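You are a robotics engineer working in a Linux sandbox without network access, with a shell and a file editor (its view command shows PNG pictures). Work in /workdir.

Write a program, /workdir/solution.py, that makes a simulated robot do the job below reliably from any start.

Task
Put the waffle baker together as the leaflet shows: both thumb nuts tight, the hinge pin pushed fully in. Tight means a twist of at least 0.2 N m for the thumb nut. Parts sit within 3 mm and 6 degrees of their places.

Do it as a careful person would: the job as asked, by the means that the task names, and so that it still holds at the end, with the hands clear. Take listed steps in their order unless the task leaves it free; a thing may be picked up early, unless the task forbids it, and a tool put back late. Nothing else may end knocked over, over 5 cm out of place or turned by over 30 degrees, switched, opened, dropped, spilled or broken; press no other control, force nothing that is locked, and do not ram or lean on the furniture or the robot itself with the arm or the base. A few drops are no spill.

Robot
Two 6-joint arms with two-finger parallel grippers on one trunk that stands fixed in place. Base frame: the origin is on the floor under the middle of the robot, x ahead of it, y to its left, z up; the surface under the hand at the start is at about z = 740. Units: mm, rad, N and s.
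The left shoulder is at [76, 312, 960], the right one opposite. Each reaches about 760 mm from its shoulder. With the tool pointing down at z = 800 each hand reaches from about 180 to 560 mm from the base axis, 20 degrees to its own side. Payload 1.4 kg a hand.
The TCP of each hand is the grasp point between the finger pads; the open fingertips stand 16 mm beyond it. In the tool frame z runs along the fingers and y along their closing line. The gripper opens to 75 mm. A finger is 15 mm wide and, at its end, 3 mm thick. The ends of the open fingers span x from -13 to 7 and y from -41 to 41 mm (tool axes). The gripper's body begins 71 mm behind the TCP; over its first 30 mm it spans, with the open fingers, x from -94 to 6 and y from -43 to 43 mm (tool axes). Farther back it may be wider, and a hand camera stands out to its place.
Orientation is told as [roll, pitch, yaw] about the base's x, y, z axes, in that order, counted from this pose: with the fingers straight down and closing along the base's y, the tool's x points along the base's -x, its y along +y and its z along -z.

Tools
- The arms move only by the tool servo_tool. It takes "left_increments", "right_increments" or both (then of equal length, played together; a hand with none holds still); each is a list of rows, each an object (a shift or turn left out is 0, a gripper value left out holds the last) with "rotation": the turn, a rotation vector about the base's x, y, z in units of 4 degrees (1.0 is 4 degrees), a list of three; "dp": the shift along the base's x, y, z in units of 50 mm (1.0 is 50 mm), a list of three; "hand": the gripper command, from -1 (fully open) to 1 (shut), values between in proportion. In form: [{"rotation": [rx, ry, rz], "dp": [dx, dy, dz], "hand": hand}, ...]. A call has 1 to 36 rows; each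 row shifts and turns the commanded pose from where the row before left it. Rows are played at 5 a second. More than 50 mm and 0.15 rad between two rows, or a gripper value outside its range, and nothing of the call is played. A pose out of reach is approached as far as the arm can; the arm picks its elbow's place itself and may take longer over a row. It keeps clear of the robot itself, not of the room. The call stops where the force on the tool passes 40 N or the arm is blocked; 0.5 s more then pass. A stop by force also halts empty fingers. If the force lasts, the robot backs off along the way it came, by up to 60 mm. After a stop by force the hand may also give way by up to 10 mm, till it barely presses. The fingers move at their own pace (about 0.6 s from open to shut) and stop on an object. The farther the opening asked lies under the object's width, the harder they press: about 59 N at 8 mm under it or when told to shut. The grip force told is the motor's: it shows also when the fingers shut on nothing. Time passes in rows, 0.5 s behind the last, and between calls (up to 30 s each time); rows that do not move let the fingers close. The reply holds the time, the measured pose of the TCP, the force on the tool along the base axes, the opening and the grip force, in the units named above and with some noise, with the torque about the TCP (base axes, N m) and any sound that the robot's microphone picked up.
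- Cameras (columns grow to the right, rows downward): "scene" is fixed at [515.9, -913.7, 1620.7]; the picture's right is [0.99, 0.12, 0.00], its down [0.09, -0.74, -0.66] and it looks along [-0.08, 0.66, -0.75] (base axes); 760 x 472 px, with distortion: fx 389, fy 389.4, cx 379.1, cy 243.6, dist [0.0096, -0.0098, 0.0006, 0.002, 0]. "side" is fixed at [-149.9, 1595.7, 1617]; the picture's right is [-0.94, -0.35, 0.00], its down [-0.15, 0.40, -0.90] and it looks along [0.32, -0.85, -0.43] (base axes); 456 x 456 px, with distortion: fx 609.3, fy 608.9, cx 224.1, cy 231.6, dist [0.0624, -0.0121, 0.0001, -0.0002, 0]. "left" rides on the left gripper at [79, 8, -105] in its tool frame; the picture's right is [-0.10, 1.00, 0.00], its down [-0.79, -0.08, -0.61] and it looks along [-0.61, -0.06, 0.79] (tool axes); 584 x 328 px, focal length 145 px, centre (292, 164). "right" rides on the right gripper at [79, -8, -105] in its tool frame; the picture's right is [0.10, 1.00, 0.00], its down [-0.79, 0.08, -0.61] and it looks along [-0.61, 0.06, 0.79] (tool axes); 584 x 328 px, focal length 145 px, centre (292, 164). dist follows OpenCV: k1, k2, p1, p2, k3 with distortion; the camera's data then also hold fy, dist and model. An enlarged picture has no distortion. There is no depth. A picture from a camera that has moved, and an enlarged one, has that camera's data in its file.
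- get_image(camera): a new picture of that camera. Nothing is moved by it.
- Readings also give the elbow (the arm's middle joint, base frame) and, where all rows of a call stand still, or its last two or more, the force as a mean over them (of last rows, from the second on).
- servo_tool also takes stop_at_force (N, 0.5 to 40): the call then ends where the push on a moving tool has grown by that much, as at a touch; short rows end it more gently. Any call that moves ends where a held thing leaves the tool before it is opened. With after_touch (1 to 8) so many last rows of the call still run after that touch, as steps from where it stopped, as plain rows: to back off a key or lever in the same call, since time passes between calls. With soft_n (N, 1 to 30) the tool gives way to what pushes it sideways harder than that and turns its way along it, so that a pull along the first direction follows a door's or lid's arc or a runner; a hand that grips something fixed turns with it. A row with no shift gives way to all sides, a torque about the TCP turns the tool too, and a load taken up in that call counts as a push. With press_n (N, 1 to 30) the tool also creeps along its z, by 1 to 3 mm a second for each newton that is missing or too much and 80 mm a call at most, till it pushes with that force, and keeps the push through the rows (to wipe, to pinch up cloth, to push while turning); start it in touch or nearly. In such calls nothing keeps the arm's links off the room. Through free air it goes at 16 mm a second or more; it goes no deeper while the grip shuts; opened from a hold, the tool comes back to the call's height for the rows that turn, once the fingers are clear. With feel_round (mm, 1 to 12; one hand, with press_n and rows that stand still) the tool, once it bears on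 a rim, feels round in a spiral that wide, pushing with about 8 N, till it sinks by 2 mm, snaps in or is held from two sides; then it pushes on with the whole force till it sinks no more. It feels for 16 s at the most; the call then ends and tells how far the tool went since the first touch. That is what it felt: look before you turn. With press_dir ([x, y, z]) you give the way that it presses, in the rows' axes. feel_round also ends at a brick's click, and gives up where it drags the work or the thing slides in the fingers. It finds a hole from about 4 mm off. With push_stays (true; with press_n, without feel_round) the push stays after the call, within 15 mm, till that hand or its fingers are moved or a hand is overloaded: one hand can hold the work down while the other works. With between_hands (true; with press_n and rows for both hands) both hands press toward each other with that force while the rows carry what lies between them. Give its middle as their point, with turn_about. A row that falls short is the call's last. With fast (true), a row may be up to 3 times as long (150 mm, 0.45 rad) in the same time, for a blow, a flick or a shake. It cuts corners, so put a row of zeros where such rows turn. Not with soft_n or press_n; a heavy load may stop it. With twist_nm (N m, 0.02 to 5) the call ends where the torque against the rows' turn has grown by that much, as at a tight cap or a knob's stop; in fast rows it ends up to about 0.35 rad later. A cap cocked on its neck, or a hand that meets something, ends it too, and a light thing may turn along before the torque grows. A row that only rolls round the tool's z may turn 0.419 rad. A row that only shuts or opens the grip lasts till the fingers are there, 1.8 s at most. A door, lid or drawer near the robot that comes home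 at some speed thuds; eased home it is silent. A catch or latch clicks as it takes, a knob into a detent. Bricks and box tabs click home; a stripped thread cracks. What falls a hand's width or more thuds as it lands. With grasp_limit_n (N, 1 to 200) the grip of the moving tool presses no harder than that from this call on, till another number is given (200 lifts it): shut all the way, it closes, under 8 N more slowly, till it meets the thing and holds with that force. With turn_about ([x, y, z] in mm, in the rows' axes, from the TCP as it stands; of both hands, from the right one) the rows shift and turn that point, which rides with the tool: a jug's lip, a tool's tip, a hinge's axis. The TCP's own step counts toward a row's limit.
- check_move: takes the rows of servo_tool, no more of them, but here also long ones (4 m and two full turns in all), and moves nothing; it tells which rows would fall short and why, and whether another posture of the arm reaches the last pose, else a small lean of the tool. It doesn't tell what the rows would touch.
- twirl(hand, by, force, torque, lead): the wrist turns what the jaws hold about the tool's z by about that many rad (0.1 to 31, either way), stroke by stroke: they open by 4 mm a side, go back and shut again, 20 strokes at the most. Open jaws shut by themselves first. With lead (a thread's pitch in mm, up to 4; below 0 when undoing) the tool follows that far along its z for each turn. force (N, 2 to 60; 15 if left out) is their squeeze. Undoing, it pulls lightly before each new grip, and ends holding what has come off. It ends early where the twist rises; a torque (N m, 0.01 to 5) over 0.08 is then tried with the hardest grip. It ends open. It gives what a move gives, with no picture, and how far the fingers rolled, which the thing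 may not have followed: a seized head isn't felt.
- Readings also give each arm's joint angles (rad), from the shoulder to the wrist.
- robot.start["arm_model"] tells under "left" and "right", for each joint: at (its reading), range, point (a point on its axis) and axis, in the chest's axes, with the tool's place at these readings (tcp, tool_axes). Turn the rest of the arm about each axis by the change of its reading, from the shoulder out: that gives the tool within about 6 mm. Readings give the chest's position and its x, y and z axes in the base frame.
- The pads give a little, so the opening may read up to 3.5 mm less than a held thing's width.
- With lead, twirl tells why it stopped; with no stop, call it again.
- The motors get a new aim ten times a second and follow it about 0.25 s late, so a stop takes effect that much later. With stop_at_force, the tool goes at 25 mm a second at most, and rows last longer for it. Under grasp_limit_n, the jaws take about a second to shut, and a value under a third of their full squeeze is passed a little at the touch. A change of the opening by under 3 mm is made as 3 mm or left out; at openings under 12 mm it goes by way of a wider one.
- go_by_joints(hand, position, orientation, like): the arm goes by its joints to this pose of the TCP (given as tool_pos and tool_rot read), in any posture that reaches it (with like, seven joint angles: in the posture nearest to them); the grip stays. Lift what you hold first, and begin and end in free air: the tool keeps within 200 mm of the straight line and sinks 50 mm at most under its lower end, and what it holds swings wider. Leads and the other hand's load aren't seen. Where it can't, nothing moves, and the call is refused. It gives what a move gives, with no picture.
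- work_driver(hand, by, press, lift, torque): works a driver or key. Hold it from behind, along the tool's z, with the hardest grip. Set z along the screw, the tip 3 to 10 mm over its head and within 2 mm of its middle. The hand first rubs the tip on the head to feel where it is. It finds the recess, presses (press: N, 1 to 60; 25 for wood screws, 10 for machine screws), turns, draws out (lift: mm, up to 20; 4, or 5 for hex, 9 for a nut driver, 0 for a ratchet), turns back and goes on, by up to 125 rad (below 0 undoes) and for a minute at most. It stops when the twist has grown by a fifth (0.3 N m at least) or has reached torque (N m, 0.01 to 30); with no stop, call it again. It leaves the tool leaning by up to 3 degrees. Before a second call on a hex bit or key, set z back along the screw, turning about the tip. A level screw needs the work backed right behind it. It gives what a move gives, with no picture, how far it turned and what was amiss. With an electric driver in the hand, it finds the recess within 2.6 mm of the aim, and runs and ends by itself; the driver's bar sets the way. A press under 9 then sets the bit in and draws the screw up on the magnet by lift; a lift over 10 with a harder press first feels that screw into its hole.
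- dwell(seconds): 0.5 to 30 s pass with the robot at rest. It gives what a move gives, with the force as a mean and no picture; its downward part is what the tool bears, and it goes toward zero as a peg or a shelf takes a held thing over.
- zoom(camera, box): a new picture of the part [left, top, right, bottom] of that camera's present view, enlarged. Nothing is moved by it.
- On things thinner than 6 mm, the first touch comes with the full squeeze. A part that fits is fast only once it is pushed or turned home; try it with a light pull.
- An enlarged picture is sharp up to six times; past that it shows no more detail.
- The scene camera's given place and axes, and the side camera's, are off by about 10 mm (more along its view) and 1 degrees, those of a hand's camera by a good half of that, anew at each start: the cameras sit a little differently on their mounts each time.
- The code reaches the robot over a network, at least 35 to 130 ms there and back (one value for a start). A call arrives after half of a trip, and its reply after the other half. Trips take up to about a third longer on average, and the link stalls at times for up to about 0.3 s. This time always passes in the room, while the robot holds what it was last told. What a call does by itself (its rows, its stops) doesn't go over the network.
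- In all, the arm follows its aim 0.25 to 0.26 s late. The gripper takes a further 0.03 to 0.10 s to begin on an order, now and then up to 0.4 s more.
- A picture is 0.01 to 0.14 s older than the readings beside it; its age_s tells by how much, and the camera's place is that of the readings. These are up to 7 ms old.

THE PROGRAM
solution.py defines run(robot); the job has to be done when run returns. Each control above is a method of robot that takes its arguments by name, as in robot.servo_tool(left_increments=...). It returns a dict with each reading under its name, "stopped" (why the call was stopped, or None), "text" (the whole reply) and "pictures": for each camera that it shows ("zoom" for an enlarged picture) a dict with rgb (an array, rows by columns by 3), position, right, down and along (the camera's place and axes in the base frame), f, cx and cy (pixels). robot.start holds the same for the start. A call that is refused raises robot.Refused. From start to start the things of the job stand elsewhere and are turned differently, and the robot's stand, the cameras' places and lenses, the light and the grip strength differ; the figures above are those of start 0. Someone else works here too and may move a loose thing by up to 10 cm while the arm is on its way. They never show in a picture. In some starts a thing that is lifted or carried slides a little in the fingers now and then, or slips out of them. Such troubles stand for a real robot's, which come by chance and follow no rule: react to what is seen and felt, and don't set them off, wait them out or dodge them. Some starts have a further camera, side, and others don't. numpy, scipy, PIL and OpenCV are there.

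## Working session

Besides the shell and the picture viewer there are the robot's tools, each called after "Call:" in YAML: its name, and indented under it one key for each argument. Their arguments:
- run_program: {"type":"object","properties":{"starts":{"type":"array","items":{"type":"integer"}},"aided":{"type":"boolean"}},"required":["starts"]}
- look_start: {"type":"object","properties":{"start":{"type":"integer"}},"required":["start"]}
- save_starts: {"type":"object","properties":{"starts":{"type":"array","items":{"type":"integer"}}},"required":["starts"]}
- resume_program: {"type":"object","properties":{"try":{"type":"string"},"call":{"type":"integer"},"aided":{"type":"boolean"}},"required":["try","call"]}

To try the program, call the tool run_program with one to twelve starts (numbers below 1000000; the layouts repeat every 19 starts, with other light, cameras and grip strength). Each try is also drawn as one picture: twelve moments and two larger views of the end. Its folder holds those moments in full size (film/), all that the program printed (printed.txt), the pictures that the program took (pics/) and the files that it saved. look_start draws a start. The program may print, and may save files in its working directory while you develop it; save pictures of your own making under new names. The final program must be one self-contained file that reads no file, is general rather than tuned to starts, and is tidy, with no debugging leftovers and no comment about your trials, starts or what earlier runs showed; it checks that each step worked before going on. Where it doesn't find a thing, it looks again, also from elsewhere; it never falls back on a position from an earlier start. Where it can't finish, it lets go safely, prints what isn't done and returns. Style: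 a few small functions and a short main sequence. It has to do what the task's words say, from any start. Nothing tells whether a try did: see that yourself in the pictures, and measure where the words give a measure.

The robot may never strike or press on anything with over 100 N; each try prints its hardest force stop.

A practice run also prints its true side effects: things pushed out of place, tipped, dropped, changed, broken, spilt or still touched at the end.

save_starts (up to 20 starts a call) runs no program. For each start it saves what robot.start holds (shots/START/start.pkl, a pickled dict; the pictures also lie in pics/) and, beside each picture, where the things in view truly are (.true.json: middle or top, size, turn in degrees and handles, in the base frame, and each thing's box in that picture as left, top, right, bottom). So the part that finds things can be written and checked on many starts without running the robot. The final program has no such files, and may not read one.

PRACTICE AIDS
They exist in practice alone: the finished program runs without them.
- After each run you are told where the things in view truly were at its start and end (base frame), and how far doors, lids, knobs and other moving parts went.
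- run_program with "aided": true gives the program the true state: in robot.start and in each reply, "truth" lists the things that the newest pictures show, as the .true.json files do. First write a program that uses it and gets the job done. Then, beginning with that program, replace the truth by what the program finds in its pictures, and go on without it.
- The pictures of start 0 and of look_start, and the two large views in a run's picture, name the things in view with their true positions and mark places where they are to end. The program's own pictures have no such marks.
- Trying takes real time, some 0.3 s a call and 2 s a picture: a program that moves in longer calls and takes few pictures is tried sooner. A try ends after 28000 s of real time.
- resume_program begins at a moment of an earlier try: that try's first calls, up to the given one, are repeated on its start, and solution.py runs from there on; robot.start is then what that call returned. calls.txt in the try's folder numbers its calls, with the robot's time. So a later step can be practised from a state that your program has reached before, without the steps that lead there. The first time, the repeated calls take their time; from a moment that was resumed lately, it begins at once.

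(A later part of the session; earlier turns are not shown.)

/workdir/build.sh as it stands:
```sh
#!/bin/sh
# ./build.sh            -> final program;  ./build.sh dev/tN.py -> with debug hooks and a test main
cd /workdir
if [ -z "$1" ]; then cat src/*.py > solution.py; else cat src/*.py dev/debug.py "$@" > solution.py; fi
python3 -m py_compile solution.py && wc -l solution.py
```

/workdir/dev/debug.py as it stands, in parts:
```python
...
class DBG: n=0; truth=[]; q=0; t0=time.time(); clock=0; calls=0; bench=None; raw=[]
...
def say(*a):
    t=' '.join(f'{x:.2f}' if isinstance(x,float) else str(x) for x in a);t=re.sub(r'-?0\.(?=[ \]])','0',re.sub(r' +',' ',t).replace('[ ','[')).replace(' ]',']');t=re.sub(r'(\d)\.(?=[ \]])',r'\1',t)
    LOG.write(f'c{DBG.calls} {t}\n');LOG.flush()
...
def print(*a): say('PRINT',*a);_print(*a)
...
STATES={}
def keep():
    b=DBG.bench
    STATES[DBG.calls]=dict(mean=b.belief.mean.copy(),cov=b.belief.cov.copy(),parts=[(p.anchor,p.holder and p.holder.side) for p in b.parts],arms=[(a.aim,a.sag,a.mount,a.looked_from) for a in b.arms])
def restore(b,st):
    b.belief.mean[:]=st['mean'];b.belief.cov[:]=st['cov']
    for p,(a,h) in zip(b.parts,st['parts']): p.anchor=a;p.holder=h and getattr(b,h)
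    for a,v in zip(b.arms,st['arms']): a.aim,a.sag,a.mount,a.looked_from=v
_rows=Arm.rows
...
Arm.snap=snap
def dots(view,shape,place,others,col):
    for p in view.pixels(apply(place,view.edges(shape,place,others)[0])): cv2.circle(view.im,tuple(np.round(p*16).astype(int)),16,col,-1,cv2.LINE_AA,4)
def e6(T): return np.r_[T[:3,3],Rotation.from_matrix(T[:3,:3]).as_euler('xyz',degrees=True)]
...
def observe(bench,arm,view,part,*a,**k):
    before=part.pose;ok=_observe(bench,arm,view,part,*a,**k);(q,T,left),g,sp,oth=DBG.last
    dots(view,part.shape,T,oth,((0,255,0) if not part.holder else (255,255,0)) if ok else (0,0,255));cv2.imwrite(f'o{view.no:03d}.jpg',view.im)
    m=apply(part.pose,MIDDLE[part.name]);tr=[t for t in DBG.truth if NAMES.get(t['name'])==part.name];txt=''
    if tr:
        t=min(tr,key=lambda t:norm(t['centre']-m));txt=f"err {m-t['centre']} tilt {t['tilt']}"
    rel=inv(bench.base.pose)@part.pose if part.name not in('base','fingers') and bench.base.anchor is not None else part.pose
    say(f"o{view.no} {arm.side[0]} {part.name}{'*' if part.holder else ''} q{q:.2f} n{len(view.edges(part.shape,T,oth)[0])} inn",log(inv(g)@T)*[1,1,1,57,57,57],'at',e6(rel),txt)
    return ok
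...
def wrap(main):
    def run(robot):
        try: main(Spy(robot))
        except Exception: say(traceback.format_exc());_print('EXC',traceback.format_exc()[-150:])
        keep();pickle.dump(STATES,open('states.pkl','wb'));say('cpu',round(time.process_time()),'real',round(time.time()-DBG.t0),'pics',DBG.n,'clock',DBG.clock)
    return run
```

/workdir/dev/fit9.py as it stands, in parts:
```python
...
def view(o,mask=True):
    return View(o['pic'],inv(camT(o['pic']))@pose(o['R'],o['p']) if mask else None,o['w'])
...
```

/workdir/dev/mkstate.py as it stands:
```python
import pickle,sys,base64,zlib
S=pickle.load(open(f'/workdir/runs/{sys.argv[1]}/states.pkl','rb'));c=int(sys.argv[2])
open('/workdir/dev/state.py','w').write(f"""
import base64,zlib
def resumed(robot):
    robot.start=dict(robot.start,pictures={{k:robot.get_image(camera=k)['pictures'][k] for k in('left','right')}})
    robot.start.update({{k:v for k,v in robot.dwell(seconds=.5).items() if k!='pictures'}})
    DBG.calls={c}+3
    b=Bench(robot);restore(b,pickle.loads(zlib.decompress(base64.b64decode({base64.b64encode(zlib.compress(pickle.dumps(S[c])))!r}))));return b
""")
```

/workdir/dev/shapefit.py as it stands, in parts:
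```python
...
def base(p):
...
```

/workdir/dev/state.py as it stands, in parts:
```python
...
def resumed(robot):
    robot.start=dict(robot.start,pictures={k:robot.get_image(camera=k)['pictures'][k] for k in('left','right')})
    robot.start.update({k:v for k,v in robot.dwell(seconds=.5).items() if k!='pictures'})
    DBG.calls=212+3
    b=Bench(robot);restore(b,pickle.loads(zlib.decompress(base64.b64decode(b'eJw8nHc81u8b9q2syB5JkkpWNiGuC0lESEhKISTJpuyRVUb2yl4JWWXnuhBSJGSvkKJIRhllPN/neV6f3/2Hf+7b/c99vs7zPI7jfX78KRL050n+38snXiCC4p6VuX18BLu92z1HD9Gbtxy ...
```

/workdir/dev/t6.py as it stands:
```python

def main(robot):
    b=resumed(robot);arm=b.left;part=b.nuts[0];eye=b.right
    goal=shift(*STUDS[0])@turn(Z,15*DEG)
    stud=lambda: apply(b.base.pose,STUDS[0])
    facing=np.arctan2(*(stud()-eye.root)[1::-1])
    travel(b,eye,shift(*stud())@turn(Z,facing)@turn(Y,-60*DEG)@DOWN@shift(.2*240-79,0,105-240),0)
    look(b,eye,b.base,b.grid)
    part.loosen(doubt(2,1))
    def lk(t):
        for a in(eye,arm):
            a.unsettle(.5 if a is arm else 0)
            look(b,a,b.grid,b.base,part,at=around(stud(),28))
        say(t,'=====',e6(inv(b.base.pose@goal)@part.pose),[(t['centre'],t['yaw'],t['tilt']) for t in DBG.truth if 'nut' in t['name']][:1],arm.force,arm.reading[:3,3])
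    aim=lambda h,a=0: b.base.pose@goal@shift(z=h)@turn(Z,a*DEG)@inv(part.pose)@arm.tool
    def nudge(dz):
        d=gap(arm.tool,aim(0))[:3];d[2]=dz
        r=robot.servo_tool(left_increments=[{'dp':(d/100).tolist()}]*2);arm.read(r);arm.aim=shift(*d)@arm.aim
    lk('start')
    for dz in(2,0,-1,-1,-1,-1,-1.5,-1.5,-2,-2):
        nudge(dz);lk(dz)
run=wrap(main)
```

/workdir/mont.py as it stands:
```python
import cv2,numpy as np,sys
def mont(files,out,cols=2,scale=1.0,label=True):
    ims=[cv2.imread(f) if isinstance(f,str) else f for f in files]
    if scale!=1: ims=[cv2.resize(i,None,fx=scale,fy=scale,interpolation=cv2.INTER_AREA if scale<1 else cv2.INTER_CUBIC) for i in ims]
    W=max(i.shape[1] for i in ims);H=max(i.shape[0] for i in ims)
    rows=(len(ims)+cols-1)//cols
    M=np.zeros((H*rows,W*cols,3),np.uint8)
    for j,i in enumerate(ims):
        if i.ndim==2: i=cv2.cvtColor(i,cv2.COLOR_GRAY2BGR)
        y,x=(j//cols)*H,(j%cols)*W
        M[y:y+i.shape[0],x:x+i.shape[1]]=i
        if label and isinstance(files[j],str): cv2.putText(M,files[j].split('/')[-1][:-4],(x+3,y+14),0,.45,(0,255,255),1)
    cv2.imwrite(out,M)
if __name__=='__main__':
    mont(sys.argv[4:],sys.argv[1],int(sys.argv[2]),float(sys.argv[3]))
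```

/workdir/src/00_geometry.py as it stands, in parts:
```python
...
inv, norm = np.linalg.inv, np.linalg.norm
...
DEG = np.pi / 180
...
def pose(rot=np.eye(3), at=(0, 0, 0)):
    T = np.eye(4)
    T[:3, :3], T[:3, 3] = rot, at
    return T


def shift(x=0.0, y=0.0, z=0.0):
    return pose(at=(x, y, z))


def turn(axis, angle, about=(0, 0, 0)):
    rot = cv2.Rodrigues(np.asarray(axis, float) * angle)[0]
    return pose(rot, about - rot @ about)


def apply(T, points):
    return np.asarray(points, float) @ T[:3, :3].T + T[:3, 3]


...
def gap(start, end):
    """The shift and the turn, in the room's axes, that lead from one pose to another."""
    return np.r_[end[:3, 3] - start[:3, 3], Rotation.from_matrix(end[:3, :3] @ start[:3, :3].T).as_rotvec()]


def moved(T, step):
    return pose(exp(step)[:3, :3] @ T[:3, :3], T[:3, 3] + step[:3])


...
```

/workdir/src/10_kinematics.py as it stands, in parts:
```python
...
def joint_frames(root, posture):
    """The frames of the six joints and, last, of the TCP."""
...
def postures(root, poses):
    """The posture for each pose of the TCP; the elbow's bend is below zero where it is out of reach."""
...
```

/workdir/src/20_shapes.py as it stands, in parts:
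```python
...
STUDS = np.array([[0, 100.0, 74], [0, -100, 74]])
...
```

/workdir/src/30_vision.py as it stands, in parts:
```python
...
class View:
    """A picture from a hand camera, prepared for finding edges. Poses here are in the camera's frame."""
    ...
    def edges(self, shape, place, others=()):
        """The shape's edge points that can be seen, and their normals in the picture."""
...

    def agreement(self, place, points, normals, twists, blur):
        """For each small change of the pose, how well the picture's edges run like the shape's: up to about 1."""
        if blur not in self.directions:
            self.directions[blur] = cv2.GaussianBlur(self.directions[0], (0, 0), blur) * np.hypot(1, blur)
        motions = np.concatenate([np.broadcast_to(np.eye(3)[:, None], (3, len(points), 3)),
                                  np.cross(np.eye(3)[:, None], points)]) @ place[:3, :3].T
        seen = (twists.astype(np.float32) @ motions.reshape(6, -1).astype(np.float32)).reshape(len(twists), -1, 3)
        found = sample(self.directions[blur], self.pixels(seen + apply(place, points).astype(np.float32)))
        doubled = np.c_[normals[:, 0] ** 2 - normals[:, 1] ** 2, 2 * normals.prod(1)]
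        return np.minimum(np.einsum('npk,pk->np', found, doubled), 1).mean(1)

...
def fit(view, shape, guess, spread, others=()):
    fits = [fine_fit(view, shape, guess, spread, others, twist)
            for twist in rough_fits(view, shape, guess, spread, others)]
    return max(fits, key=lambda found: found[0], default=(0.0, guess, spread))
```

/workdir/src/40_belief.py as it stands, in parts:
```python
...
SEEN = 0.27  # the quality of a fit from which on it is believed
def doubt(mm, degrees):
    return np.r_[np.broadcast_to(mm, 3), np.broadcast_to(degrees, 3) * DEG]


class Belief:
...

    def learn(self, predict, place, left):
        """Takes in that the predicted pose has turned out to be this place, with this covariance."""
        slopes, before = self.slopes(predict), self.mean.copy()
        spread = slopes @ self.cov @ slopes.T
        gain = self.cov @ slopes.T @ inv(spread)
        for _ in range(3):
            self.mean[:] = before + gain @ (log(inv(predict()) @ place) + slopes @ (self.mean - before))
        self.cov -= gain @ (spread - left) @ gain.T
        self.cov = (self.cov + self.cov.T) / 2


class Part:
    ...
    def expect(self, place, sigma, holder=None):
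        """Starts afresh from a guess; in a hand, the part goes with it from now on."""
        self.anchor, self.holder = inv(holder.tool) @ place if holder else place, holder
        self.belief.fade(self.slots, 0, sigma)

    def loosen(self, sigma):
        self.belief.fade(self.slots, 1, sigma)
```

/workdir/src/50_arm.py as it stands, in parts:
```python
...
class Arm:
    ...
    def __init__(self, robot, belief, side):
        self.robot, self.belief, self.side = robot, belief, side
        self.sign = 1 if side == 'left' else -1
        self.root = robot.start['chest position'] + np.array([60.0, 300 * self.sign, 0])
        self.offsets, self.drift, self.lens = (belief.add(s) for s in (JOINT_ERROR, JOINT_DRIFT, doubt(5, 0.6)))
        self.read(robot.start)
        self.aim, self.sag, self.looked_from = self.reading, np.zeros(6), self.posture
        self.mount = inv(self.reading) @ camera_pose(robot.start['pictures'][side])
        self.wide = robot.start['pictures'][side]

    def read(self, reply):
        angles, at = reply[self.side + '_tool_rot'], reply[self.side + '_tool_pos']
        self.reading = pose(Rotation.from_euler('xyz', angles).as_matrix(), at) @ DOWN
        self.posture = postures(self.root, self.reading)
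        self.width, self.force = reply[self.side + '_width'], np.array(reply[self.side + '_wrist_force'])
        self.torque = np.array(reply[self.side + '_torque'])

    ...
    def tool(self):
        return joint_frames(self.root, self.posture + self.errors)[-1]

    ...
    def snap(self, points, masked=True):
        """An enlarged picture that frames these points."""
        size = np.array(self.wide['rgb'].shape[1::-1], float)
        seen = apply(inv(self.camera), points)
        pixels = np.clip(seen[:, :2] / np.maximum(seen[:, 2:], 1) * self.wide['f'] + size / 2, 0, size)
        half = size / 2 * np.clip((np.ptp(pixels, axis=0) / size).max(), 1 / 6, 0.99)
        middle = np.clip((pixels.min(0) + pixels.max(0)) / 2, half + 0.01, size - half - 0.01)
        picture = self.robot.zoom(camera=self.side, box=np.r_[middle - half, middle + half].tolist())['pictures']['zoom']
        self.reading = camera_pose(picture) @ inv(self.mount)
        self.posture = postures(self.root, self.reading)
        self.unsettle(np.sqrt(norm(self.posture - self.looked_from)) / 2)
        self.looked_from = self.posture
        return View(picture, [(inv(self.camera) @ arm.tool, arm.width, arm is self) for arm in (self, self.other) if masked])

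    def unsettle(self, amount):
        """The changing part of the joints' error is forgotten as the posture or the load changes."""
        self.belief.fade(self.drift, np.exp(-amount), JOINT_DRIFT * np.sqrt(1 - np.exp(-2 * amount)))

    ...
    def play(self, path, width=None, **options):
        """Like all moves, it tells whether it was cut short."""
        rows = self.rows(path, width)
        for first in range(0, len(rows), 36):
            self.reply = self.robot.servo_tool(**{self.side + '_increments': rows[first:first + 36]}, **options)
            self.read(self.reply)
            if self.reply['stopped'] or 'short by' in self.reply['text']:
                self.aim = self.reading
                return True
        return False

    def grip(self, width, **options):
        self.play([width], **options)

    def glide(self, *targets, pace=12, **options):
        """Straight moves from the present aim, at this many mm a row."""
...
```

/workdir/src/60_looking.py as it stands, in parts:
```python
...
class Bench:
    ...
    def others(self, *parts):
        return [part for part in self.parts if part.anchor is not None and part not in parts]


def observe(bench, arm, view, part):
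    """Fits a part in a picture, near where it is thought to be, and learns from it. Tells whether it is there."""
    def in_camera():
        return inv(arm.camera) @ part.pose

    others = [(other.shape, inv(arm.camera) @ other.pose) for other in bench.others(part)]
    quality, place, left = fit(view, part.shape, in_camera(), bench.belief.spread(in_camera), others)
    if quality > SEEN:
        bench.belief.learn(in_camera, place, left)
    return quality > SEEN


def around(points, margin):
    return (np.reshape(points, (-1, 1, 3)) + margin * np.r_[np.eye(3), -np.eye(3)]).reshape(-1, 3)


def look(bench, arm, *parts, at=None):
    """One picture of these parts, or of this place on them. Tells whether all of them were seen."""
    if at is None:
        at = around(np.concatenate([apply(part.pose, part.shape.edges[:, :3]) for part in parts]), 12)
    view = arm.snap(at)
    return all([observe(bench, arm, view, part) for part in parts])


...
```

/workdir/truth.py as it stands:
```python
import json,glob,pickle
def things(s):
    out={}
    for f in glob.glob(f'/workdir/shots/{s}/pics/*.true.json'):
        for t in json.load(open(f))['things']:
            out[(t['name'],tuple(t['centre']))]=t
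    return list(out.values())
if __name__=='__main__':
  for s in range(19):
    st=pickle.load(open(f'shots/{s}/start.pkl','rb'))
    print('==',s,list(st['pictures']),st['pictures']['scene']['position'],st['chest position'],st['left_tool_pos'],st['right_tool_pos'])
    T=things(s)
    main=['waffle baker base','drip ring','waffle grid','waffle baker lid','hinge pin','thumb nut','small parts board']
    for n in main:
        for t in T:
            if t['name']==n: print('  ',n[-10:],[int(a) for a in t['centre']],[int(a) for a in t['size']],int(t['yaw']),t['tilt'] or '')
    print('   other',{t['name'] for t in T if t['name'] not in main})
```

View /workdir/v/a.png

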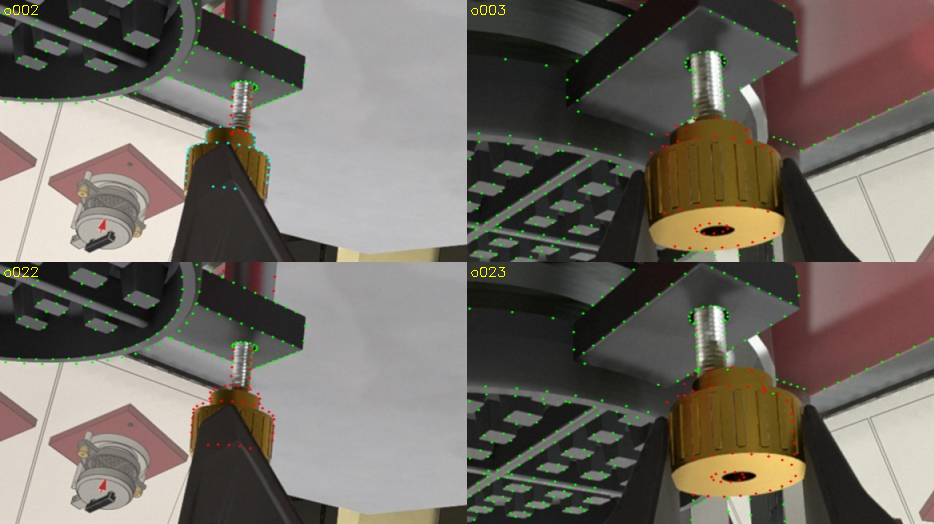

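```bash
cd /workdir && python3 - <<'E'
s=open('src/30_vision.py').read()
s=s.replace('''    def agreement(self,''','''    def bias(self, shape, place, others):
        """The covariance of a fitted pose that comes from edges lying a little off where the shape has them."""
        points = np.r_[self.edges(shape, place, others)[0], np.eye(3)]
        middle, size = points.mean(0), norm(points.std(0))
        ways = np.r_[0.25 * np.eye(6)[:3], [np.r_[0.3 / size * (middle - inv(place)[:3, 3]), 0, 0, 0]],
                     0.2 / size * np.c_[np.cross(middle, np.eye(3)), np.eye(3)]]
        return ways.T @ ways

    def agreement(self,''')
open('src/30_vision.py','w').write(s)
s=open('src/40_belief.py').read()
s=s.replace('''    def learn(self, predict, place, left):
        """Takes in that the predicted pose has turned out to be this place, with this covariance."""
        slopes, before = self.slopes(predict), self.mean.copy()
        spread = slopes @ self.cov @ slopes.T
''','''    def learn(self, predict, spread, place, left):
        """Takes in that a pose, predicted with this spread, has turned out to be this place with what spread is left."""
        slopes, before = self.slopes(predict), self.mean.copy()
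''')
open('src/40_belief.py','w').write(s)
s=open('src/60_looking.py').read()
s=s.replace('''    quality, place, left = fit(view, part.shape, in_camera(), bench.belief.spread(in_camera), others)
    if quality > SEEN:
        bench.belief.learn(in_camera, place, left)''','''    spread = bench.belief.spread(in_camera) + view.bias(part.shape, in_camera(), others)
    quality, place, left = fit(view, part.shape, in_camera(), spread, others)
    if quality > SEEN:
        bench.belief.learn(in_camera, spread, place, left)''')
open('src/60_looking.py','w').write(s)
s=open('src/50_arm.py').read()
s=s.replace('''        self.unsettle(np.sqrt(norm(self.posture - self.looked_from)) / 2)
        self.looked_from = self.posture
''','')
s=s.replace("self.aim, self.sag, self.looked_from = self.reading, np.zeros(6), self.posture","self.aim, self.sag = self.reading, np.zeros(6)")
s=s.replace('''            self.read(self.reply)
            if''','''            before = self.posture
            self.read(self.reply)
            self.unsettle(0.1 + norm(self.posture - before) / 2)
            if''')
open('src/50_arm.py','w').write(s)
s=open('dev/debug.py').read()
s=s.replace("(a.aim,a.sag,a.mount,a.looked_from) for","(a.aim,a.sag,a.mount) for").replace("a.aim,a.sag,a.mount,a.looked_from=v","a.aim,a.sag,a.mount=v[:3]")
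s=s.replace("def dots(view","_View=View.__init__\ndef vinit(self,picture,hands): _View(self,picture,hands);self.args=({k:picture[k] for k in('rgb','f','cx','cy')},hands)\nView.__init__=vinit\nOBS=[]\ndef dots(view")
s=s.replace("(q,T,left),g,sp,oth=DBG.last\n","(q,T,left),g,sp,oth=DBG.last\n    OBS.append(dict(no=view.no,args=view.args,name=part.name,held=bool(part.holder),side=arm.side,q=q,T=T,g=g,sp=sp,cam=arm.camera,oth=[(p.name,w) for p,(_,w) in zip(bench.others(part),oth)]))\n")
s=s.replace("pickle.dump(STATES,open('states.pkl','wb'));","pickle.dump(STATES,open('states.pkl','wb'));pickle.dump([dict(o,args=(dict(o['args'][0],rgb=None),o['args'][1])) for o in OBS],open('obs.pkl','wb'));")
open('dev/debug.py','w').write(s)
s=open('dev/t6.py').read()
s=s.replace("""        for a in(eye,arm):
            a.unsettle(.5 if a is arm else 0)
""","""        part.loosen(doubt(.5,.5))
        for a in(arm,eye):
""").replace("d=gap(arm.tool,aim(0))[:3]","d=.7*gap(arm.tool,aim(0))[:3]")
open('dev/t6.py','w').write(s)
E
ls runs/018_start5/pics | head -5; ./build.sh dev/state.py dev/t6.py
```

```text
245_zoom.json
245_zoom.png
246_left.json
246_left.png
247_right.json
1022 solution.py
```

Call:
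resume_program:
  try: "013_start5"
  call: 212
  aided: true

```text
start 5: the program ran to its end; ended at 257 s after 39 calls; force stops 0; side effects: wb nut0 is still touched; picture: runs/019_start5/film.png
truly, at the start (base frame, mm): waffle baker base middle [507.0, -148.0, 784.0], turned -97.0 degrees; drip ring middle [532.0, 79.0, 750.0], turned -99.0 degrees; waffle grid middle [363.0, -572.0, 749.0], turned -169.0 degrees; waffle baker lid middle [478.0, -359.0, 770.0], turned -97.0 degrees; hinge pin middle [601.0, 252.0, 747.0], turned -92.0 degrees; thumb nut middle [320.0, 114.0, 749.0], turned 23.0 degrees; thumb nut middle [347.0, 181.0, 749.0], turned 8.0 degrees; small parts board middle [504.0, 290.0, 748.0], turned -96.0 degrees
truly, at the end (base frame, mm): waffle baker base middle [507.0, -148.0, 784.0], turned -97.0 degrees; drip ring middle [522.0, -150.0, 772.0], turned -113.0 degrees; waffle grid middle [523.0, -149.0, 799.0], turned -97.0 degrees; waffle baker lid middle [478.0, -359.0, 770.0], turned -97.0 degrees; hinge pin middle [601.0, 252.0, 747.0], turned -92.0 degrees; thumb nut middle [535.0, -51.0, 822.0], turned 34.0 degrees; thumb nut middle [347.0, 181.0, 749.0], turned 8.0 degrees; waffle baker leaflet middle [789.0, -173.0, 873.0], turned -101.0 degrees; small parts board middle [504.0, 290.0, 748.0], turned -96.0 degrees
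```

```bash
cd /workdir && R=runs/019_start5; grep nut $R/log.txt| cut -c1-200 | head -6; grep -E "=====|STOP|Error|SOUND" $R/log.txt; python3 mont.py v/a.png 2 0.8 $R/o00[23].jpg $R/o02[23].jpg
```

```text
c220 o2 l nut* q0.48 n41 inn [-0.2 -0.1 0 -0.2 0.2 0] at [0 99.2 76.6 -0.3 0 14.9] err [-3.1 1.3 2.2] tilt 1
c221 o3 r nut* q0.32 n36 inn [-3.8 -3.4 0.3 0.3 -0.8 0.3] at [1.2 97.9 75.7 -0.2 -0.4 15.1] err [-2.1 -0.1 1.3] tilt 1
c223 o4 l nut* q0.48 n41 inn [-0.3 0.6 0.4 -0.2 0.2 0] at [1.3 99.3 77.5 -0.3 -0.3 15.2] err [-2.2 0.7 1.2] tilt 0
c224 o5 r nut* q0.30 n39 inn [-6.6 -3.1 1.3 0.7 -0.4 0.3] at [1.7 98.9 77 -0.1 -0.4 15.6] err [-1.9 0.2 0.7] tilt 0
c226 o6 l nut* q0.48 n42 inn [-0.7 1.4 0.8 -0.3 0.1 0] at [0.1 99.6 77.4 -0.1 -0.3 15.6] err [-1.7 0.6 1.1] tilt 1
c227 o7 r nut* q0.38 n39 inn [-6.4 -2.2 1.6 0.6 -1.1 0.3] at [0.1 99.6 77.2 0.1 -0.6 15.8] err [-1.8 0.6 0.9] tilt 1
c221 start ===== [0.7 -2.3 1.7 -0.2 -0.4 0.1] [([536.0, -53.0, 824.0], 34.0, 1)] [4.1 -3 -1.7] [531.9 -52.7 843.7]
c224 2 ===== [1.4 -1.5 3 -0.1 -0.4 0.6] [([536.0, -52.0, 826.0], 34.0, 0)] [3.4 -2.9 -1.3] [532.1 -51.3 845.4]
c227 0 ===== [0 -0.4 3.2 0.1 -0.6 0.8] [([534.0, -51.0, 826.0], 34.0, 1)] [4.4 -3.5 -0.7] [530.6 -50.5 845.7]
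c230 -1 ===== [-0.2 0.5 1.9 0.1 -0.6 1] [([534.0, -51.0, 825.0], 34.0, 1)] [3.8 -3.3 -0.8] [530.1 -49.5 844.4]
c233 -1 ===== [-0.2 0.4 1.7 0.1 -0.6 1.2] [([534.0, -51.0, 825.0], 34.0, 1)] [-0.6 0 -1.1] [530.1 -49.6 844]
c236 -1 ===== [0.4 -0.2 1.8 0 -0.8 0.8] [([534.0, -51.0, 825.0], 34.0, 0)] [0.6 -0.9 0] [530.7 -49.9 844.2]
c239 -1 ===== [0.1 0.1 1.1 0.2 -0.7 1] [([534.0, -51.0, 825.0], 34.0, 0)] [-2.7 1.8 0.3] [530.7 -49.9 843.6]
c242 -1.50 ===== [0.3 -0.2 0 0.2 -0.5 1.2] [([535.0, -52.0, 824.0], 34.0, 0)] [-2.4 0.7 -0.5] [531 -50.2 842.5]
c245 -1.50 ===== [0.9 0.4 -1.7 0.3 -0.3 1.2] [([535.0, -51.0, 822.0], 34.0, 0)] [-4.6 3.7 -1.2] [531.6 -49.7 840.7]
c248 -2 ===== [0.6 0.4 -1.9 0.1 -0.3 1.3] [([535.0, -51.0, 822.0], 34.0, 0)] [3.5 -1.7 4.2] [531.3 -49.7 840.3]
c251 -2 ===== [0.5 0.6 -2.3 -0.1 -0.1 1.4] [([535.0, -51.0, 822.0], 34.0, 0)] [-6.3 4.7 3.7] [531.1 -49.6 839.5]
```

View /workdir/v/a.png

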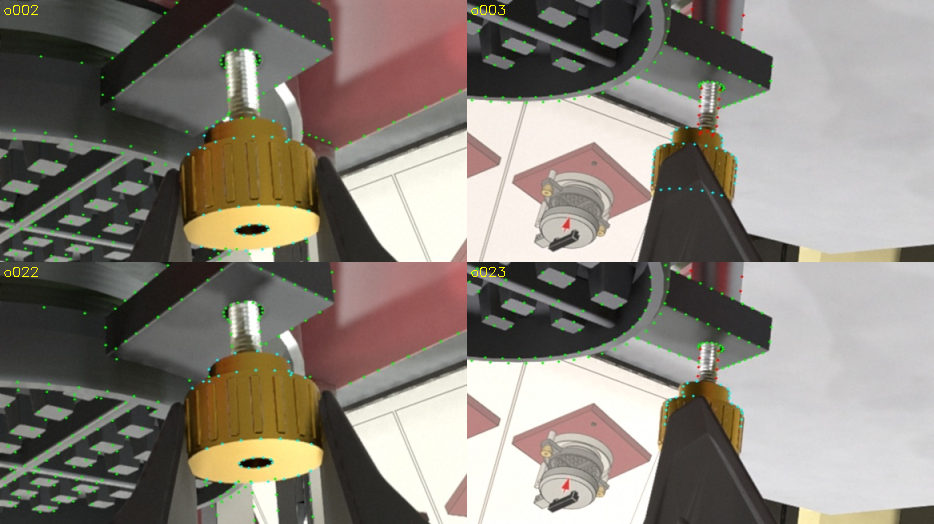

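```bash
cd /workdir && cat > dev/t7.py <<'E'

def main(robot):
    b=resumed(robot);arm=b.left;part=b.nuts[0];eye=b.right
    goal=shift(*STUDS[0])@turn(Z,15*DEG)
    stud=lambda: apply(b.base.pose,STUDS[0])
    def lk(t):
        part.loosen(doubt(.5,.5))
        for a in(arm,eye):
            ok=look(b,a,b.grid,part,at=around(stud(),28))
        say(t,'=====',e6(inv(b.base.pose@goal)@part.pose),[(t['centre'],t['yaw'],t['tilt']) for t in DBG.truth if 'nut' in t['name']][:1],arm.force,arm.torque*100,arm.width)
        return ok
    lk('start')
    # turn the commanded pose about the stud
    A0=joint_frames(arm.root,postures(arm.root,moved(arm.aim,-arm.sag))+arm.errors)[-1]
    say('lead',gap(arm.tool,A0)*[1,1,1,57,57,57],arm.sag)
    at=lambda h,a: shift(z=h)@turn(Z,a*DEG,stud())@A0
    arc=lambda h,a0,a1: [at(h,a) for a in np.linspace(a0,a1,int(abs(a1-a0)/7)+2)[1:]]
    z0=part.pose[2,3];h=0
    arm.play(arc(0,0,55));lk('back')
    for k in range(6):
        arm.play(arc(h,55,-15));lk('stroke');say([l for l in arm.reply['text'].split('\n') if not l.startswith(('left_','right_','chest','clock'))])
        arm.play([at(h+3,-15),38]);part.expect(part.pose,doubt(1.5,3));lk('open')
        if DBG.truth and [t for t in DBG.truth if 'nut' in t['name']][0]['centre'][2]<790: break
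        h=part.pose[2,3]-z0
        arm.play(arc(h+3,-15,55)+[0]);part.expect(part.pose,doubt(1,2),arm)
run=wrap(main)
E
python3 dev/mkstate.py 019_start5 251 && ./build.sh dev/state.py dev/t7.py
```

```text
1026 solution.py
```

Call:
resume_program:
  try: "019_start5"
  call: 251
  aided: true

```text
start 5: the program ran to its end; ended at 313 s after 50 calls; force stops 0; side effects: wb nut0 is still touched; picture: runs/020_start5/film.png
truly, at the start (base frame, mm): waffle baker base middle [507.0, -148.0, 784.0], turned -97.0 degrees; drip ring middle [532.0, 79.0, 750.0], turned -99.0 degrees; waffle grid middle [363.0, -572.0, 749.0], turned -169.0 degrees; waffle baker lid middle [478.0, -359.0, 770.0], turned -97.0 degrees; hinge pin middle [601.0, 252.0, 747.0], turned -92.0 degrees; thumb nut middle [320.0, 114.0, 749.0], turned 23.0 degrees; thumb nut middle [347.0, 181.0, 749.0], turned 8.0 degrees; small parts board middle [504.0, 290.0, 748.0], turned -96.0 degrees
truly, at the end (base frame, mm): waffle baker base middle [507.0, -148.0, 784.0], turned -97.0 degrees; drip ring middle [522.0, -150.0, 772.0], turned -113.0 degrees; waffle grid middle [523.0, -149.0, 799.0], turned -97.0 degrees; waffle baker lid middle [478.0, -359.0, 770.0], turned -97.0 degrees; hinge pin middle [601.0, 252.0, 747.0], turned -92.0 degrees; thumb nut middle [535.0, -50.0, 814.0], turned 22.0 degrees; thumb nut middle [347.0, 181.0, 749.0], turned 8.0 degrees; waffle baker leaflet middle [789.0, -173.0, 873.0], turned -101.0 degrees; small parts board middle [504.0, 290.0, 748.0], turned -96.0 degrees
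```

```bash
cd /workdir && R=runs/020_start5; grep -vE "^c[0-9]+ o[0-9]" $R/log.txt | cut -c1-260
```

```text
c256 start ===== [0.5 0.5 -2.1 -0.1 0 1.6] [([535.0, -51.0, 822.0], 34.0, 0)] [-4.3 2.7 2.6] [2 -6 -2] 24.90
c256 lead [0 -0.1 -4.5 0.3 0.5 0] [1.1 -1.8 2.8 0 0 0]
c259 back ===== [0 0.4 -4.6 -0.3 0.3 56.8] [([534.0, -51.0, 819.0], 79.0, 0)] [-1.2 3.6 -1.5] [-5 -2 -4] 24.30
c262 stroke ===== [0.2 0.1 -8 -0.3 -0.8 -13] [([534.0, -50.0, 815.0], 9.0, 0)] [-6.1 2.4 -3.8] [14 4 8] 24.30
c262 ["left joints allow a turn about the tool's z of: [1.571, -2.618]"]
c265 open ===== [-0.1 0.4 -7.9 -0.2 -1 -12.6] [([535.0, -50.0, 815.0], 9.0, 0)] [0.4 -0.7 -2] [-2 -4 3] 38.40
c269 stroke ===== [0 0 -8.3 0.5 -0.7 -82] [([535.0, -50.0, 815.0], -59.0, 0)] [-0.8 0.3 2.3] [-1 -1 7] 24.50
c269 ["left joints allow a turn about the tool's z of: [1.571, -2.618]"]
c272 open ===== [0 0.2 -8.1 0.9 -0.6 -82.6] [([535.0, -50.0, 815.0], -60.0, 0)] [-4.7 2.2 -0.1] [-1 3 3] 37.60
c276 stroke ===== [-0.1 0.1 -8.5 0.5 0.1 -152.5] [([535.0, -50.0, 815.0], -130.0, 0)] [-7.9 4.9 0] [-17 -10 9] 24.90
c276 ["left joints allow a turn about the tool's z of: [1.571, -2.618]"]
c279 open ===== [-0.1 0 -8.3 0.6 0.3 -152.3] [([535.0, -50.0, 815.0], -130.0, 0)] [-0.6 0.9 -0.3] [-2 0 3] 37.80
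c283 stroke ===== [0 0 -8.6 -0.1 0.8 138] [([535.0, -50.0, 815.0], 160.0, 0)] [-6.3 4.3 1.7] [-19 -17 5] 24.30
c283 ["left joints allow a turn about the tool's z of: [1.571, -2.618]"]
c286 open ===== [0 0 -8.5 0.1 1 138.1] [([535.0, -50.0, 815.0], 160.0, 0)] [-3.5 2.3 0.6] [-2 1 -4] 38.40
c290 stroke ===== [-0.2 0.5 -9 -0.7 0 69.1] [([535.0, -50.0, 815.0], 92.0, 0)] [-7.8 4.4 3] [-1 -6 9] 24.50
c290 ["left joints allow a turn about the tool's z of: [1.571, -2.618]"]
c293 open ===== [-0.2 0.6 -8.9 -0.8 -0.1 69.6] [([535.0, -50.0, 815.0], 92.0, 0)] [-4.3 2.2 0.9] [1 1 2] 38.60
c297 stroke ===== [-0.2 0.5 -9.1 -0.2 -0.7 0] [([535.0, -50.0, 814.0], 22.0, 0)] [-7.9 4.2 0.6] [-15 -7 9] 24.90
c297 ["left joints allow a turn about the tool's z of: [1.571, -2.618]"]
c300 open ===== [-0.3 0.5 -9 -0.4 -0.5 0.7] [([535.0, -50.0, 814.0], 22.0, 0)] [-4 2.3 0.1] [0 -2 2] 37.80
c301 cpu 5 real 88 pics 28 clock 313.00
```

```bash
cd /workdir
cat > dev/t7.py <<'E'

def main(robot):
    b=resumed(robot);arm=b.left;part=b.nuts[0];eye=b.right
    goal=shift(*STUDS[0])@turn(Z,15*DEG)
    stud=lambda: apply(b.base.pose,STUDS[0])
    extra=lambda: [l for l in arm.reply['text'].split('\n') if not l.startswith(('left','right','chest','clock'))]
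    def lk(t,arms=(arm,)):
        part.loosen(doubt((.1,.1,1),.1))
        for a in arms:
            ok=look(b,a,b.grid,part,at=around(stud(),28))
        say(t,'=====',e6(inv(b.base.pose@goal)@part.pose)[:3],[(t['centre'],t['yaw'],t['tilt']) for t in DBG.truth if 'nut' in t['name']][:1],arm.force,arm.torque*100,arm.width)
        return ok
    lk('start',(arm,eye))
    A0=arm.tool;arm.sag*=0
    at=lambda h,a: shift(z=h+a/360)@turn(Z,a*DEG,stud())@A0
    arc=lambda h,a0,a1,s=7: [at(h,a) for a in np.linspace(a0,a1,int(abs(a1-a0)/s)+2)[1:]]
    z0=part.pose[2,3];h=0
    for k in range(40):
        arm.play([38]+arc(h,0,72)+[0])
        if arm.play(arc(h,72,0),twist_nm=.3): break
        h-=.2;say(k,arm.torque*100)
        if k%5==4: lk(k);h=part.pose[2,3]-z0
    lk('stop');say(extra())
    for t in(.3,.3,.5,.7,1,1.4,2):
        a=gap(A0,arm.tool)[5]/DEG;say('angle',a)
        arm.play([38]+arc(h,a,72)+[0]);say(arm.torque*100)
        arm.play(arc(h,72,0,3),twist_nm=t);lk(t);say(extra())
    arm.grip(38)
run=wrap(main)
E
python3 dev/mkstate.py 020_start5 300 && ./build.sh dev/state.py dev/t7.py
```

```text
1029 solution.py
```

Call:
resume_program:
  try: "020_start5"
  call: 300
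  aided: true

```text
start 5: the program ran to its end; ended at 563 s after 82 calls; force stops 0; side effects: none; picture: runs/021_start5/film.png
truly, at the start (base frame, mm): waffle baker base middle [507.0, -148.0, 784.0], turned -97.0 degrees; drip ring middle [532.0, 79.0, 750.0], turned -99.0 degrees; waffle grid middle [363.0, -572.0, 749.0], turned -169.0 degrees; waffle baker lid middle [478.0, -359.0, 770.0], turned -97.0 degrees; hinge pin middle [601.0, 252.0, 747.0], turned -92.0 degrees; thumb nut middle [320.0, 114.0, 749.0], turned 23.0 degrees; thumb nut middle [347.0, 181.0, 749.0], turned 8.0 degrees; small parts board middle [504.0, 290.0, 748.0], turned -96.0 degrees
truly, at the end (base frame, mm): waffle baker base middle [507.0, -148.0, 784.0], turned -97.0 degrees; drip ring middle [522.0, -150.0, 772.0], turned -113.0 degrees; waffle grid middle [523.0, -149.0, 799.0], turned -97.0 degrees; waffle baker lid middle [478.0, -359.0, 770.0], turned -97.0 degrees; hinge pin middle [601.0, 252.0, 747.0], turned -92.0 degrees; thumb nut middle [535.0, -50.0, 809.0], turned 28.0 degrees; thumb nut middle [347.0, 181.0, 749.0], turned 8.0 degrees; waffle baker leaflet middle [789.0, -173.0, 873.0], turned -101.0 degrees; small parts board middle [504.0, 290.0, 748.0], turned -96.0 degrees
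```

```bash
cd /workdir && R=runs/021_start5; grep -vE "^c[0-9]+ (o[0-9]|STOP)" $R/log.txt | cut -c1-300
```

```text
c305 start ===== [-0.3 0.6 -9.1] [([535.0, -50.0, 814.0], 22.0, 0)] [-4.5 2.8 0.1] [-4 3 -3] 37.80
c307 0 [0 -5 7]
c309 1 [-7 19 0]
c311 2 [-5 -5 2]
c313 3 [9 -4 7]
c315 4 [-15 -17 8]
c316 4 ===== [-0.3 0.6 -9.7] [([535.0, -50.0, 813.0], 25.0, 0)] [-9.2 4 -2.9] [-15 -17 8] 24.90
c318 5 [-3 -32 1]
c320 6 [0 -11 3]
c322 7 [-8 -5 5]
c324 8 [1 -9 5]
c326 9 [8 -2 6]
c327 9 ===== [-0.3 0.6 -10.7] [([535.0, -50.0, 812.0], 26.0, 0)] [-5.3 2.6 -2.1] [8 -2 6] 24.70
c329 10 [-10 -18 3]
c331 11 [-22 -24 8]
c333 12 [-13 -18 6]
c335 13 [-15 -2 5]
c337 14 [-7 -22 6]
c338 14 ===== [-0.3 0.6 -11.7] [([535.0, -50.0, 811.0], 32.0, 0)] [-9.3 2.8 -1.1] [-7 -22 6] 24.30
c340 15 [18 15 -7]
c342 16 [-19 -22 7]
c344 17 [-7 -24 5]
c346 18 [-7 -19 8]
c348 19 [-5 -19 1]
c349 19 ===== [-0.3 0.6 -12.6] [([535.0, -50.0, 810.0], 32.0, 0)] [-8.6 4.2 -0.5] [-5 -19 1] 24.30
c351 20 [-12 -24 7]
c353 21 [26 9 9]
c355 22 [-4 -5 5]
c357 23 [-5 -3 -1]
c360 stop ===== [-0.3 0.6 -13.5] [([535.0, -50.0, 809.0], 48.0, 0)] [3.5 -1.4 3.8] [14 16 -16] 24.30
c360 ['stopped in row 10 (left hand): the torque grew by the amount asked; the commanded pose is now the measured one']
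c360 angle 8.86
c361 SHORT ['left hand out of reach, approached as far as the arm can: row 12 (row 12: the arm would meet the other arm; short by 1.0 mm and 0.052 rad)']
c361 [-3 4 -1]
c363 0.30 ===== [-0.3 0.6 -13.7] [([535.0, -50.0, 809.0], 48.0, 0)] [-7.3 3.9 -0.1] [-2 -6 6] 38.40
c363 []
c363 angle 0.48
c364 [9 7 -4]
c366 0.30 ===== [-0.3 0.6 -13.9] [([535.0, -50.0, 809.0], 46.0, 0)] [-6.1 5.8 -1.1] [8 -8 -16] 24.10
c366 ['stopped in row 3 (left hand): the torque grew by the amount asked; the commanded pose is now the measured one']
c366 angle 67.53
c367 [4 9 -7]
c369 0.50 ===== [-0.3 0.5 -13.9] [([535.0, -50.0, 809.0], 41.0, 0)] [-5.1 3.6 -0.8] [3 -11 -7] 24.10
c369 ['stopped in row 5 (left hand): the torque grew by the amount asked; the commanded pose is now the measured one']
c369 angle 61.76
c370 [-7 -9 -4]
c372 0.70 ===== [-0.3 0.5 -13.8] [([535.0, -50.0, 809.0], 33.0, 0)] [-6.5 1.1 -1.9] [-2 2 15] 24.30
c372 []
c372 angle 0.18
c373 [-15 3 -6]
c375 1 ===== [-0.3 0.5 -13.7] [([535.0, -50.0, 809.0], 31.0, 0)] [-6.4 2.4 -2.7] [5 -12 19] 24.50
c375 []
c375 angle -0.96
c376 [9 4 4]
c378 1.40 ===== [-0.3 0.5 -13.8] [([535.0, -50.0, 809.0], 29.0, 0)] [-5.3 2.8 0.1] [8 -4 16] 24.50
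c378 []
c378 angle -0.92
c379 [-16 -1 -4]
c381 2 ===== [-0.3 0.5 -13.8] [([535.0, -50.0, 809.0], 28.0, 0)] [3.9 -4.6 2.1] [20 -17 20] 24.50
c381 []
c382 cpu 3 real 326 pics 14 clock 562.50
```

```bash
cd /workdir && cat > dev/t7.py <<'E'

def main(robot):
    b=resumed(robot);arm=b.left;part=b.nuts[0];eye=b.right
    eye.glide(shift(-60,-60,20)@eye.tool)
    stud=apply(b.base.pose,STUDS[0])
    A0=joint_frames(arm.root,postures(arm.root,arm.aim)+arm.errors)[-1]
    at=lambda a: shift(z=a/360)@turn(Z,a*DEG,stud)@A0
    arc=lambda a0,a1,s=7: [at(a) for a in np.linspace(a0,a1,int(abs(a1-a0)/s)+2)[1:]]
    arm.play([38]+arc(0,60)+[0]);arm.play(arc(60,30));arm.play([38]+arc(30,66)+[0])
    for a in [*range(63,0,-3),*range(6,50,3)]:
        arm.play([at(a)]);arm.snap(around(stud,28))
        tq=arm.torque[2]+np.cross(arm.tool[:3,3]-stud,arm.force)[2]/1000
        say(a,'hand',gap(A0,arm.tool)[5]/DEG,'nut',[t['yaw'] for t in DBG.truth if 'nut' in t['name']][0],'tq',tq,arm.torque[2],arm.width)
    arm.grip(38)
run=wrap(main)
E
python3 dev/mkstate.py 021_start5 357 && ./build.sh dev/state.py dev/t7.py
```

```text
1015 solution.py
```

Call:
resume_program:
  try: "021_start5"
  call: 357
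  aided: true

```text
start 5: the program ran to its end; ended at 535 s after 80 calls; force stops 0; side effects: none; picture: runs/022_start5/film.png
truly, at the start (base frame, mm): waffle baker base middle [507.0, -148.0, 784.0], turned -97.0 degrees; drip ring middle [532.0, 79.0, 750.0], turned -99.0 degrees; waffle grid middle [363.0, -572.0, 749.0], turned -169.0 degrees; waffle baker lid middle [478.0, -359.0, 770.0], turned -97.0 degrees; hinge pin middle [601.0, 252.0, 747.0], turned -92.0 degrees; thumb nut middle [320.0, 114.0, 749.0], turned 23.0 degrees; thumb nut middle [347.0, 181.0, 749.0], turned 8.0 degrees; small parts board middle [504.0, 290.0, 748.0], turned -96.0 degrees
truly, at the end (base frame, mm): waffle baker base middle [507.0, -148.0, 784.0], turned -97.0 degrees; drip ring middle [522.0, -150.0, 772.0], turned -113.0 degrees; waffle grid middle [523.0, -149.0, 799.0], turned -97.0 degrees; waffle baker lid middle [478.0, -359.0, 770.0], turned -97.0 degrees; hinge pin middle [601.0, 252.0, 747.0], turned -92.0 degrees; thumb nut middle [535.0, -50.0, 810.0], turned 80.0 degrees; thumb nut middle [347.0, 181.0, 749.0], turned 8.0 degrees; waffle baker leaflet middle [789.0, -173.0, 873.0], turned -101.0 degrees; small parts board middle [504.0, 290.0, 748.0], turned -96.0 degrees
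```

```bash
cd /workdir && R=runs/022_start5; grep -vE "^c[0-9]+ (o[0-9]|STOP)" $R/log.txt | cut -d' ' -f2- | cut -c1-300
```

```text
63 hand 60.12 nut 75.00 tq 0.06 0.09 24.50
60 hand 56.74 nut 71.00 tq 0.06 0.08 24.50
57 hand 54.22 nut 69.00 tq 0.12 0.12 24.50
54 hand 51.16 nut 65.00 tq 0.10 0.10 24.50
51 hand 48.19 nut 62.00 tq 0.14 0.14 24.50
48 hand 45.33 nut 59.00 tq 0.11 0.12 24.50
45 hand 42.39 nut 56.00 tq 0.16 0.17 24.50
42 hand 39.33 nut 53.00 tq 0.34 0.33 24.50
39 hand 36.79 nut 51.00 tq 0.25 0.25 24.50
36 hand 34.09 nut 48.00 tq 0.31 0.31 24.50
33 hand 31.34 nut 46.00 tq 0.35 0.35 24.50
30 hand 28.53 nut 43.00 tq 0.42 0.41 24.50
27 hand 25.74 nut 40.00 tq 0.47 0.45 24.50
24 hand 23.00 nut 39.00 tq 0.52 0.50 24.50
21 hand 19.44 nut 38.00 tq 0.56 0.54 24.90
18 hand 16.12 nut 38.00 tq 0.51 0.48 24.90
15 hand 13.00 nut 38.00 tq 0.34 0.32 24.90
12 hand 9.67 nut 38.00 tq 0.33 0.29 24.70
9 hand 5.86 nut 38.00 tq 0.23 0.20 24.50
6 hand 3.50 nut 38.00 tq 0.18 0.18 24.30
3 hand 0.87 nut 38.00 tq 0.44 0.45 24.10
6 hand 1.16 nut 38.00 tq -0.13 -0.14 24.10
9 hand 2.96 nut 39.00 tq -0.38 -0.37 24.10
12 hand 6.10 nut 42.00 tq -0.43 -0.43 24.10
15 hand 8.93 nut 45.00 tq -0.45 -0.44 24.10
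18 hand 12.47 nut 48.00 tq -0.33 -0.32 24.30
21 hand 15.45 nut 51.00 tq -0.21 -0.21 24.30
24 hand 19.02 nut 55.00 tq -0.22 -0.21 24.30
27 hand 22.13 nut 58.00 tq -0.14 -0.14 24.30
30 hand 25.15 nut 61.00 tq -0.14 -0.14 24.30
33 hand 28.66 nut 64.00 tq -0.13 -0.13 24.30
36 hand 31.91 nut 68.00 tq -0.09 -0.08 24.30
39 hand 34.90 nut 71.00 tq -0.08 -0.07 24.30
42 hand 37.70 nut 73.00 tq -0.06 -0.06 24.30
45 hand 40.87 nut 77.00 tq -0.08 -0.07 24.30
48 hand 43.85 nut 80.00 tq -0.07 -0.06 24.30
cpu 2 real 285 pics 36 clock 535.20
```

```bash
cd /workdir
cat > dev/brd.py <<'E'
exec(open('/workdir/dev/load.py').read())
for l in range(19):
    T=things(l);b=[t for t in T if 'board' in t['name']]
    if not b: print(l,'no board');continue
    b=b[0];B=shift(*b['centre'][:2],740)@turn(Z,b['yaw']*DEG);o=[]
    for t in T:
        p=apply(inv(B),t['centre']).round()
        if ('pin' in t['name'] or 'nut' in t['name']) and abs(p[0])<125 and abs(p[1])<100: o.append((t['name'][-3:],p.astype(int).tolist())+(((t['yaw']-b['yaw']+180)%360-180,t.get('tilt')) if 'pin' in t['name'] else ()))
    print(l,b['centre'][:2],o,[t['centre'][:2] for t in T if 'holder' in t['name']])
E
python3 dev/brd.py; grep -l "" runs/01[01]*/log.txt; ls runs/010_start11 | head -50 | tr '\n' ' '
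```

```text
0 [364.0, 351.0] [('nut', [47, -27, 17])] []
1 [401.0, 502.0] [('nut', [13, 49, 17]), ('nut', [-75, -97, 9])] []
2 [449.0, 503.0] [('pin', [2, -19, 15], 16.0, 5)] []
3 [422.0, 516.0] [('pin', [-6, 82, 7], 129.0, 45)] [[528.0, -724.0]]
4 [496.0, 492.0] [('pin', [11, -65, 7], -169.0, 5)] []
5 [504.0, 290.0] [] []
6 [473.0, 337.0] [('pin', [-17, -67, 7], -9.0, 5)] []
7 [500.0, 467.0] [('pin', [60, -98, 7], -81.0, 5)] [[440.0, -743.0]]
8 [531.0, 506.0] [('pin', [-9, -97, 7], -14.0, 5)] []
9 [433.0, 320.0] [('pin', [-18, 84, 7], 57.0, 5)] []
10 [432.0, 360.0] [('pin', [-49, -46, 13], 117.0, 11)] []
11 [358.0, 488.0] [('pin', [-62, -86, 7], 42.0, 5), ('nut', [-65, 12, 17])] [[513.0, -730.0]]
12 [547.0, 515.0] [('pin', [-93, 30, 8], 14.0, 25)] []
13 [423.0, 526.0] [] []
14 [464.0, 459.0] [('pin', [53, -99, 7], -109.0, 5)] []
15 [451.0, 403.0] [('pin', [55, 89, 7], -46.0, 90)] []
16 [383.0, 523.0] [('pin', [-30, -70, 7], -176.0, 90), ('nut', [51, 29, 17])] []
17 [565.0, 455.0] [('pin', [-66, -95, 7], -140.0, 5)] [[469.0, -753.0]]
18 [393.0, 394.0] [] []
runs/011_start5/log.txt
calls.txt film film.png o001.jpg o002.jpg o003.jpg o004.jpg o005.jpg o006.jpg o007.jpg o008.jpg o009.jpg o010.jpg o011.jpg o012.jpg o013.jpg o014.jpg o015.jpg o016.jpg o017.jpg o018.jpg o019.jpg o020.jpg o021.jpg o022.jpg o023.jpg o024.jpg o025.jpg o026.jpg o027.jpg o028.jpg o029.jpg o030.jpg o031.jpg o032.jpg o033.jpg o034.jpg o035.jpg o036.jpg o037.jpg o038.jpg o039.jpg o040.jpg o041.jpg o042.jpg o043.jpg o044.jpg o045.jpg o046.jpg pics 
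```

```bash
cd /workdir && cat dev/data9.py; ls runs/009_start12 | head -30 | tr '\n' ' '; python3 mont.py v/a.png 4 0.45 runs/010_start4/o0{1[0-9],2[01]}.jpg 2>&1 | tail -1
```

```text
import pickle,sys,glob
sys.path.insert(0,'/workdir')
from mont import mont
from truth import things
D={s:pickle.load(open(f'/workdir/runs/009_start{s}/views.pkl','rb'))[1] for s in (0,2,3,5,9,11,12,15,16,17)}
calls.txt film.png printed.txt solution.py views.pkl 
```

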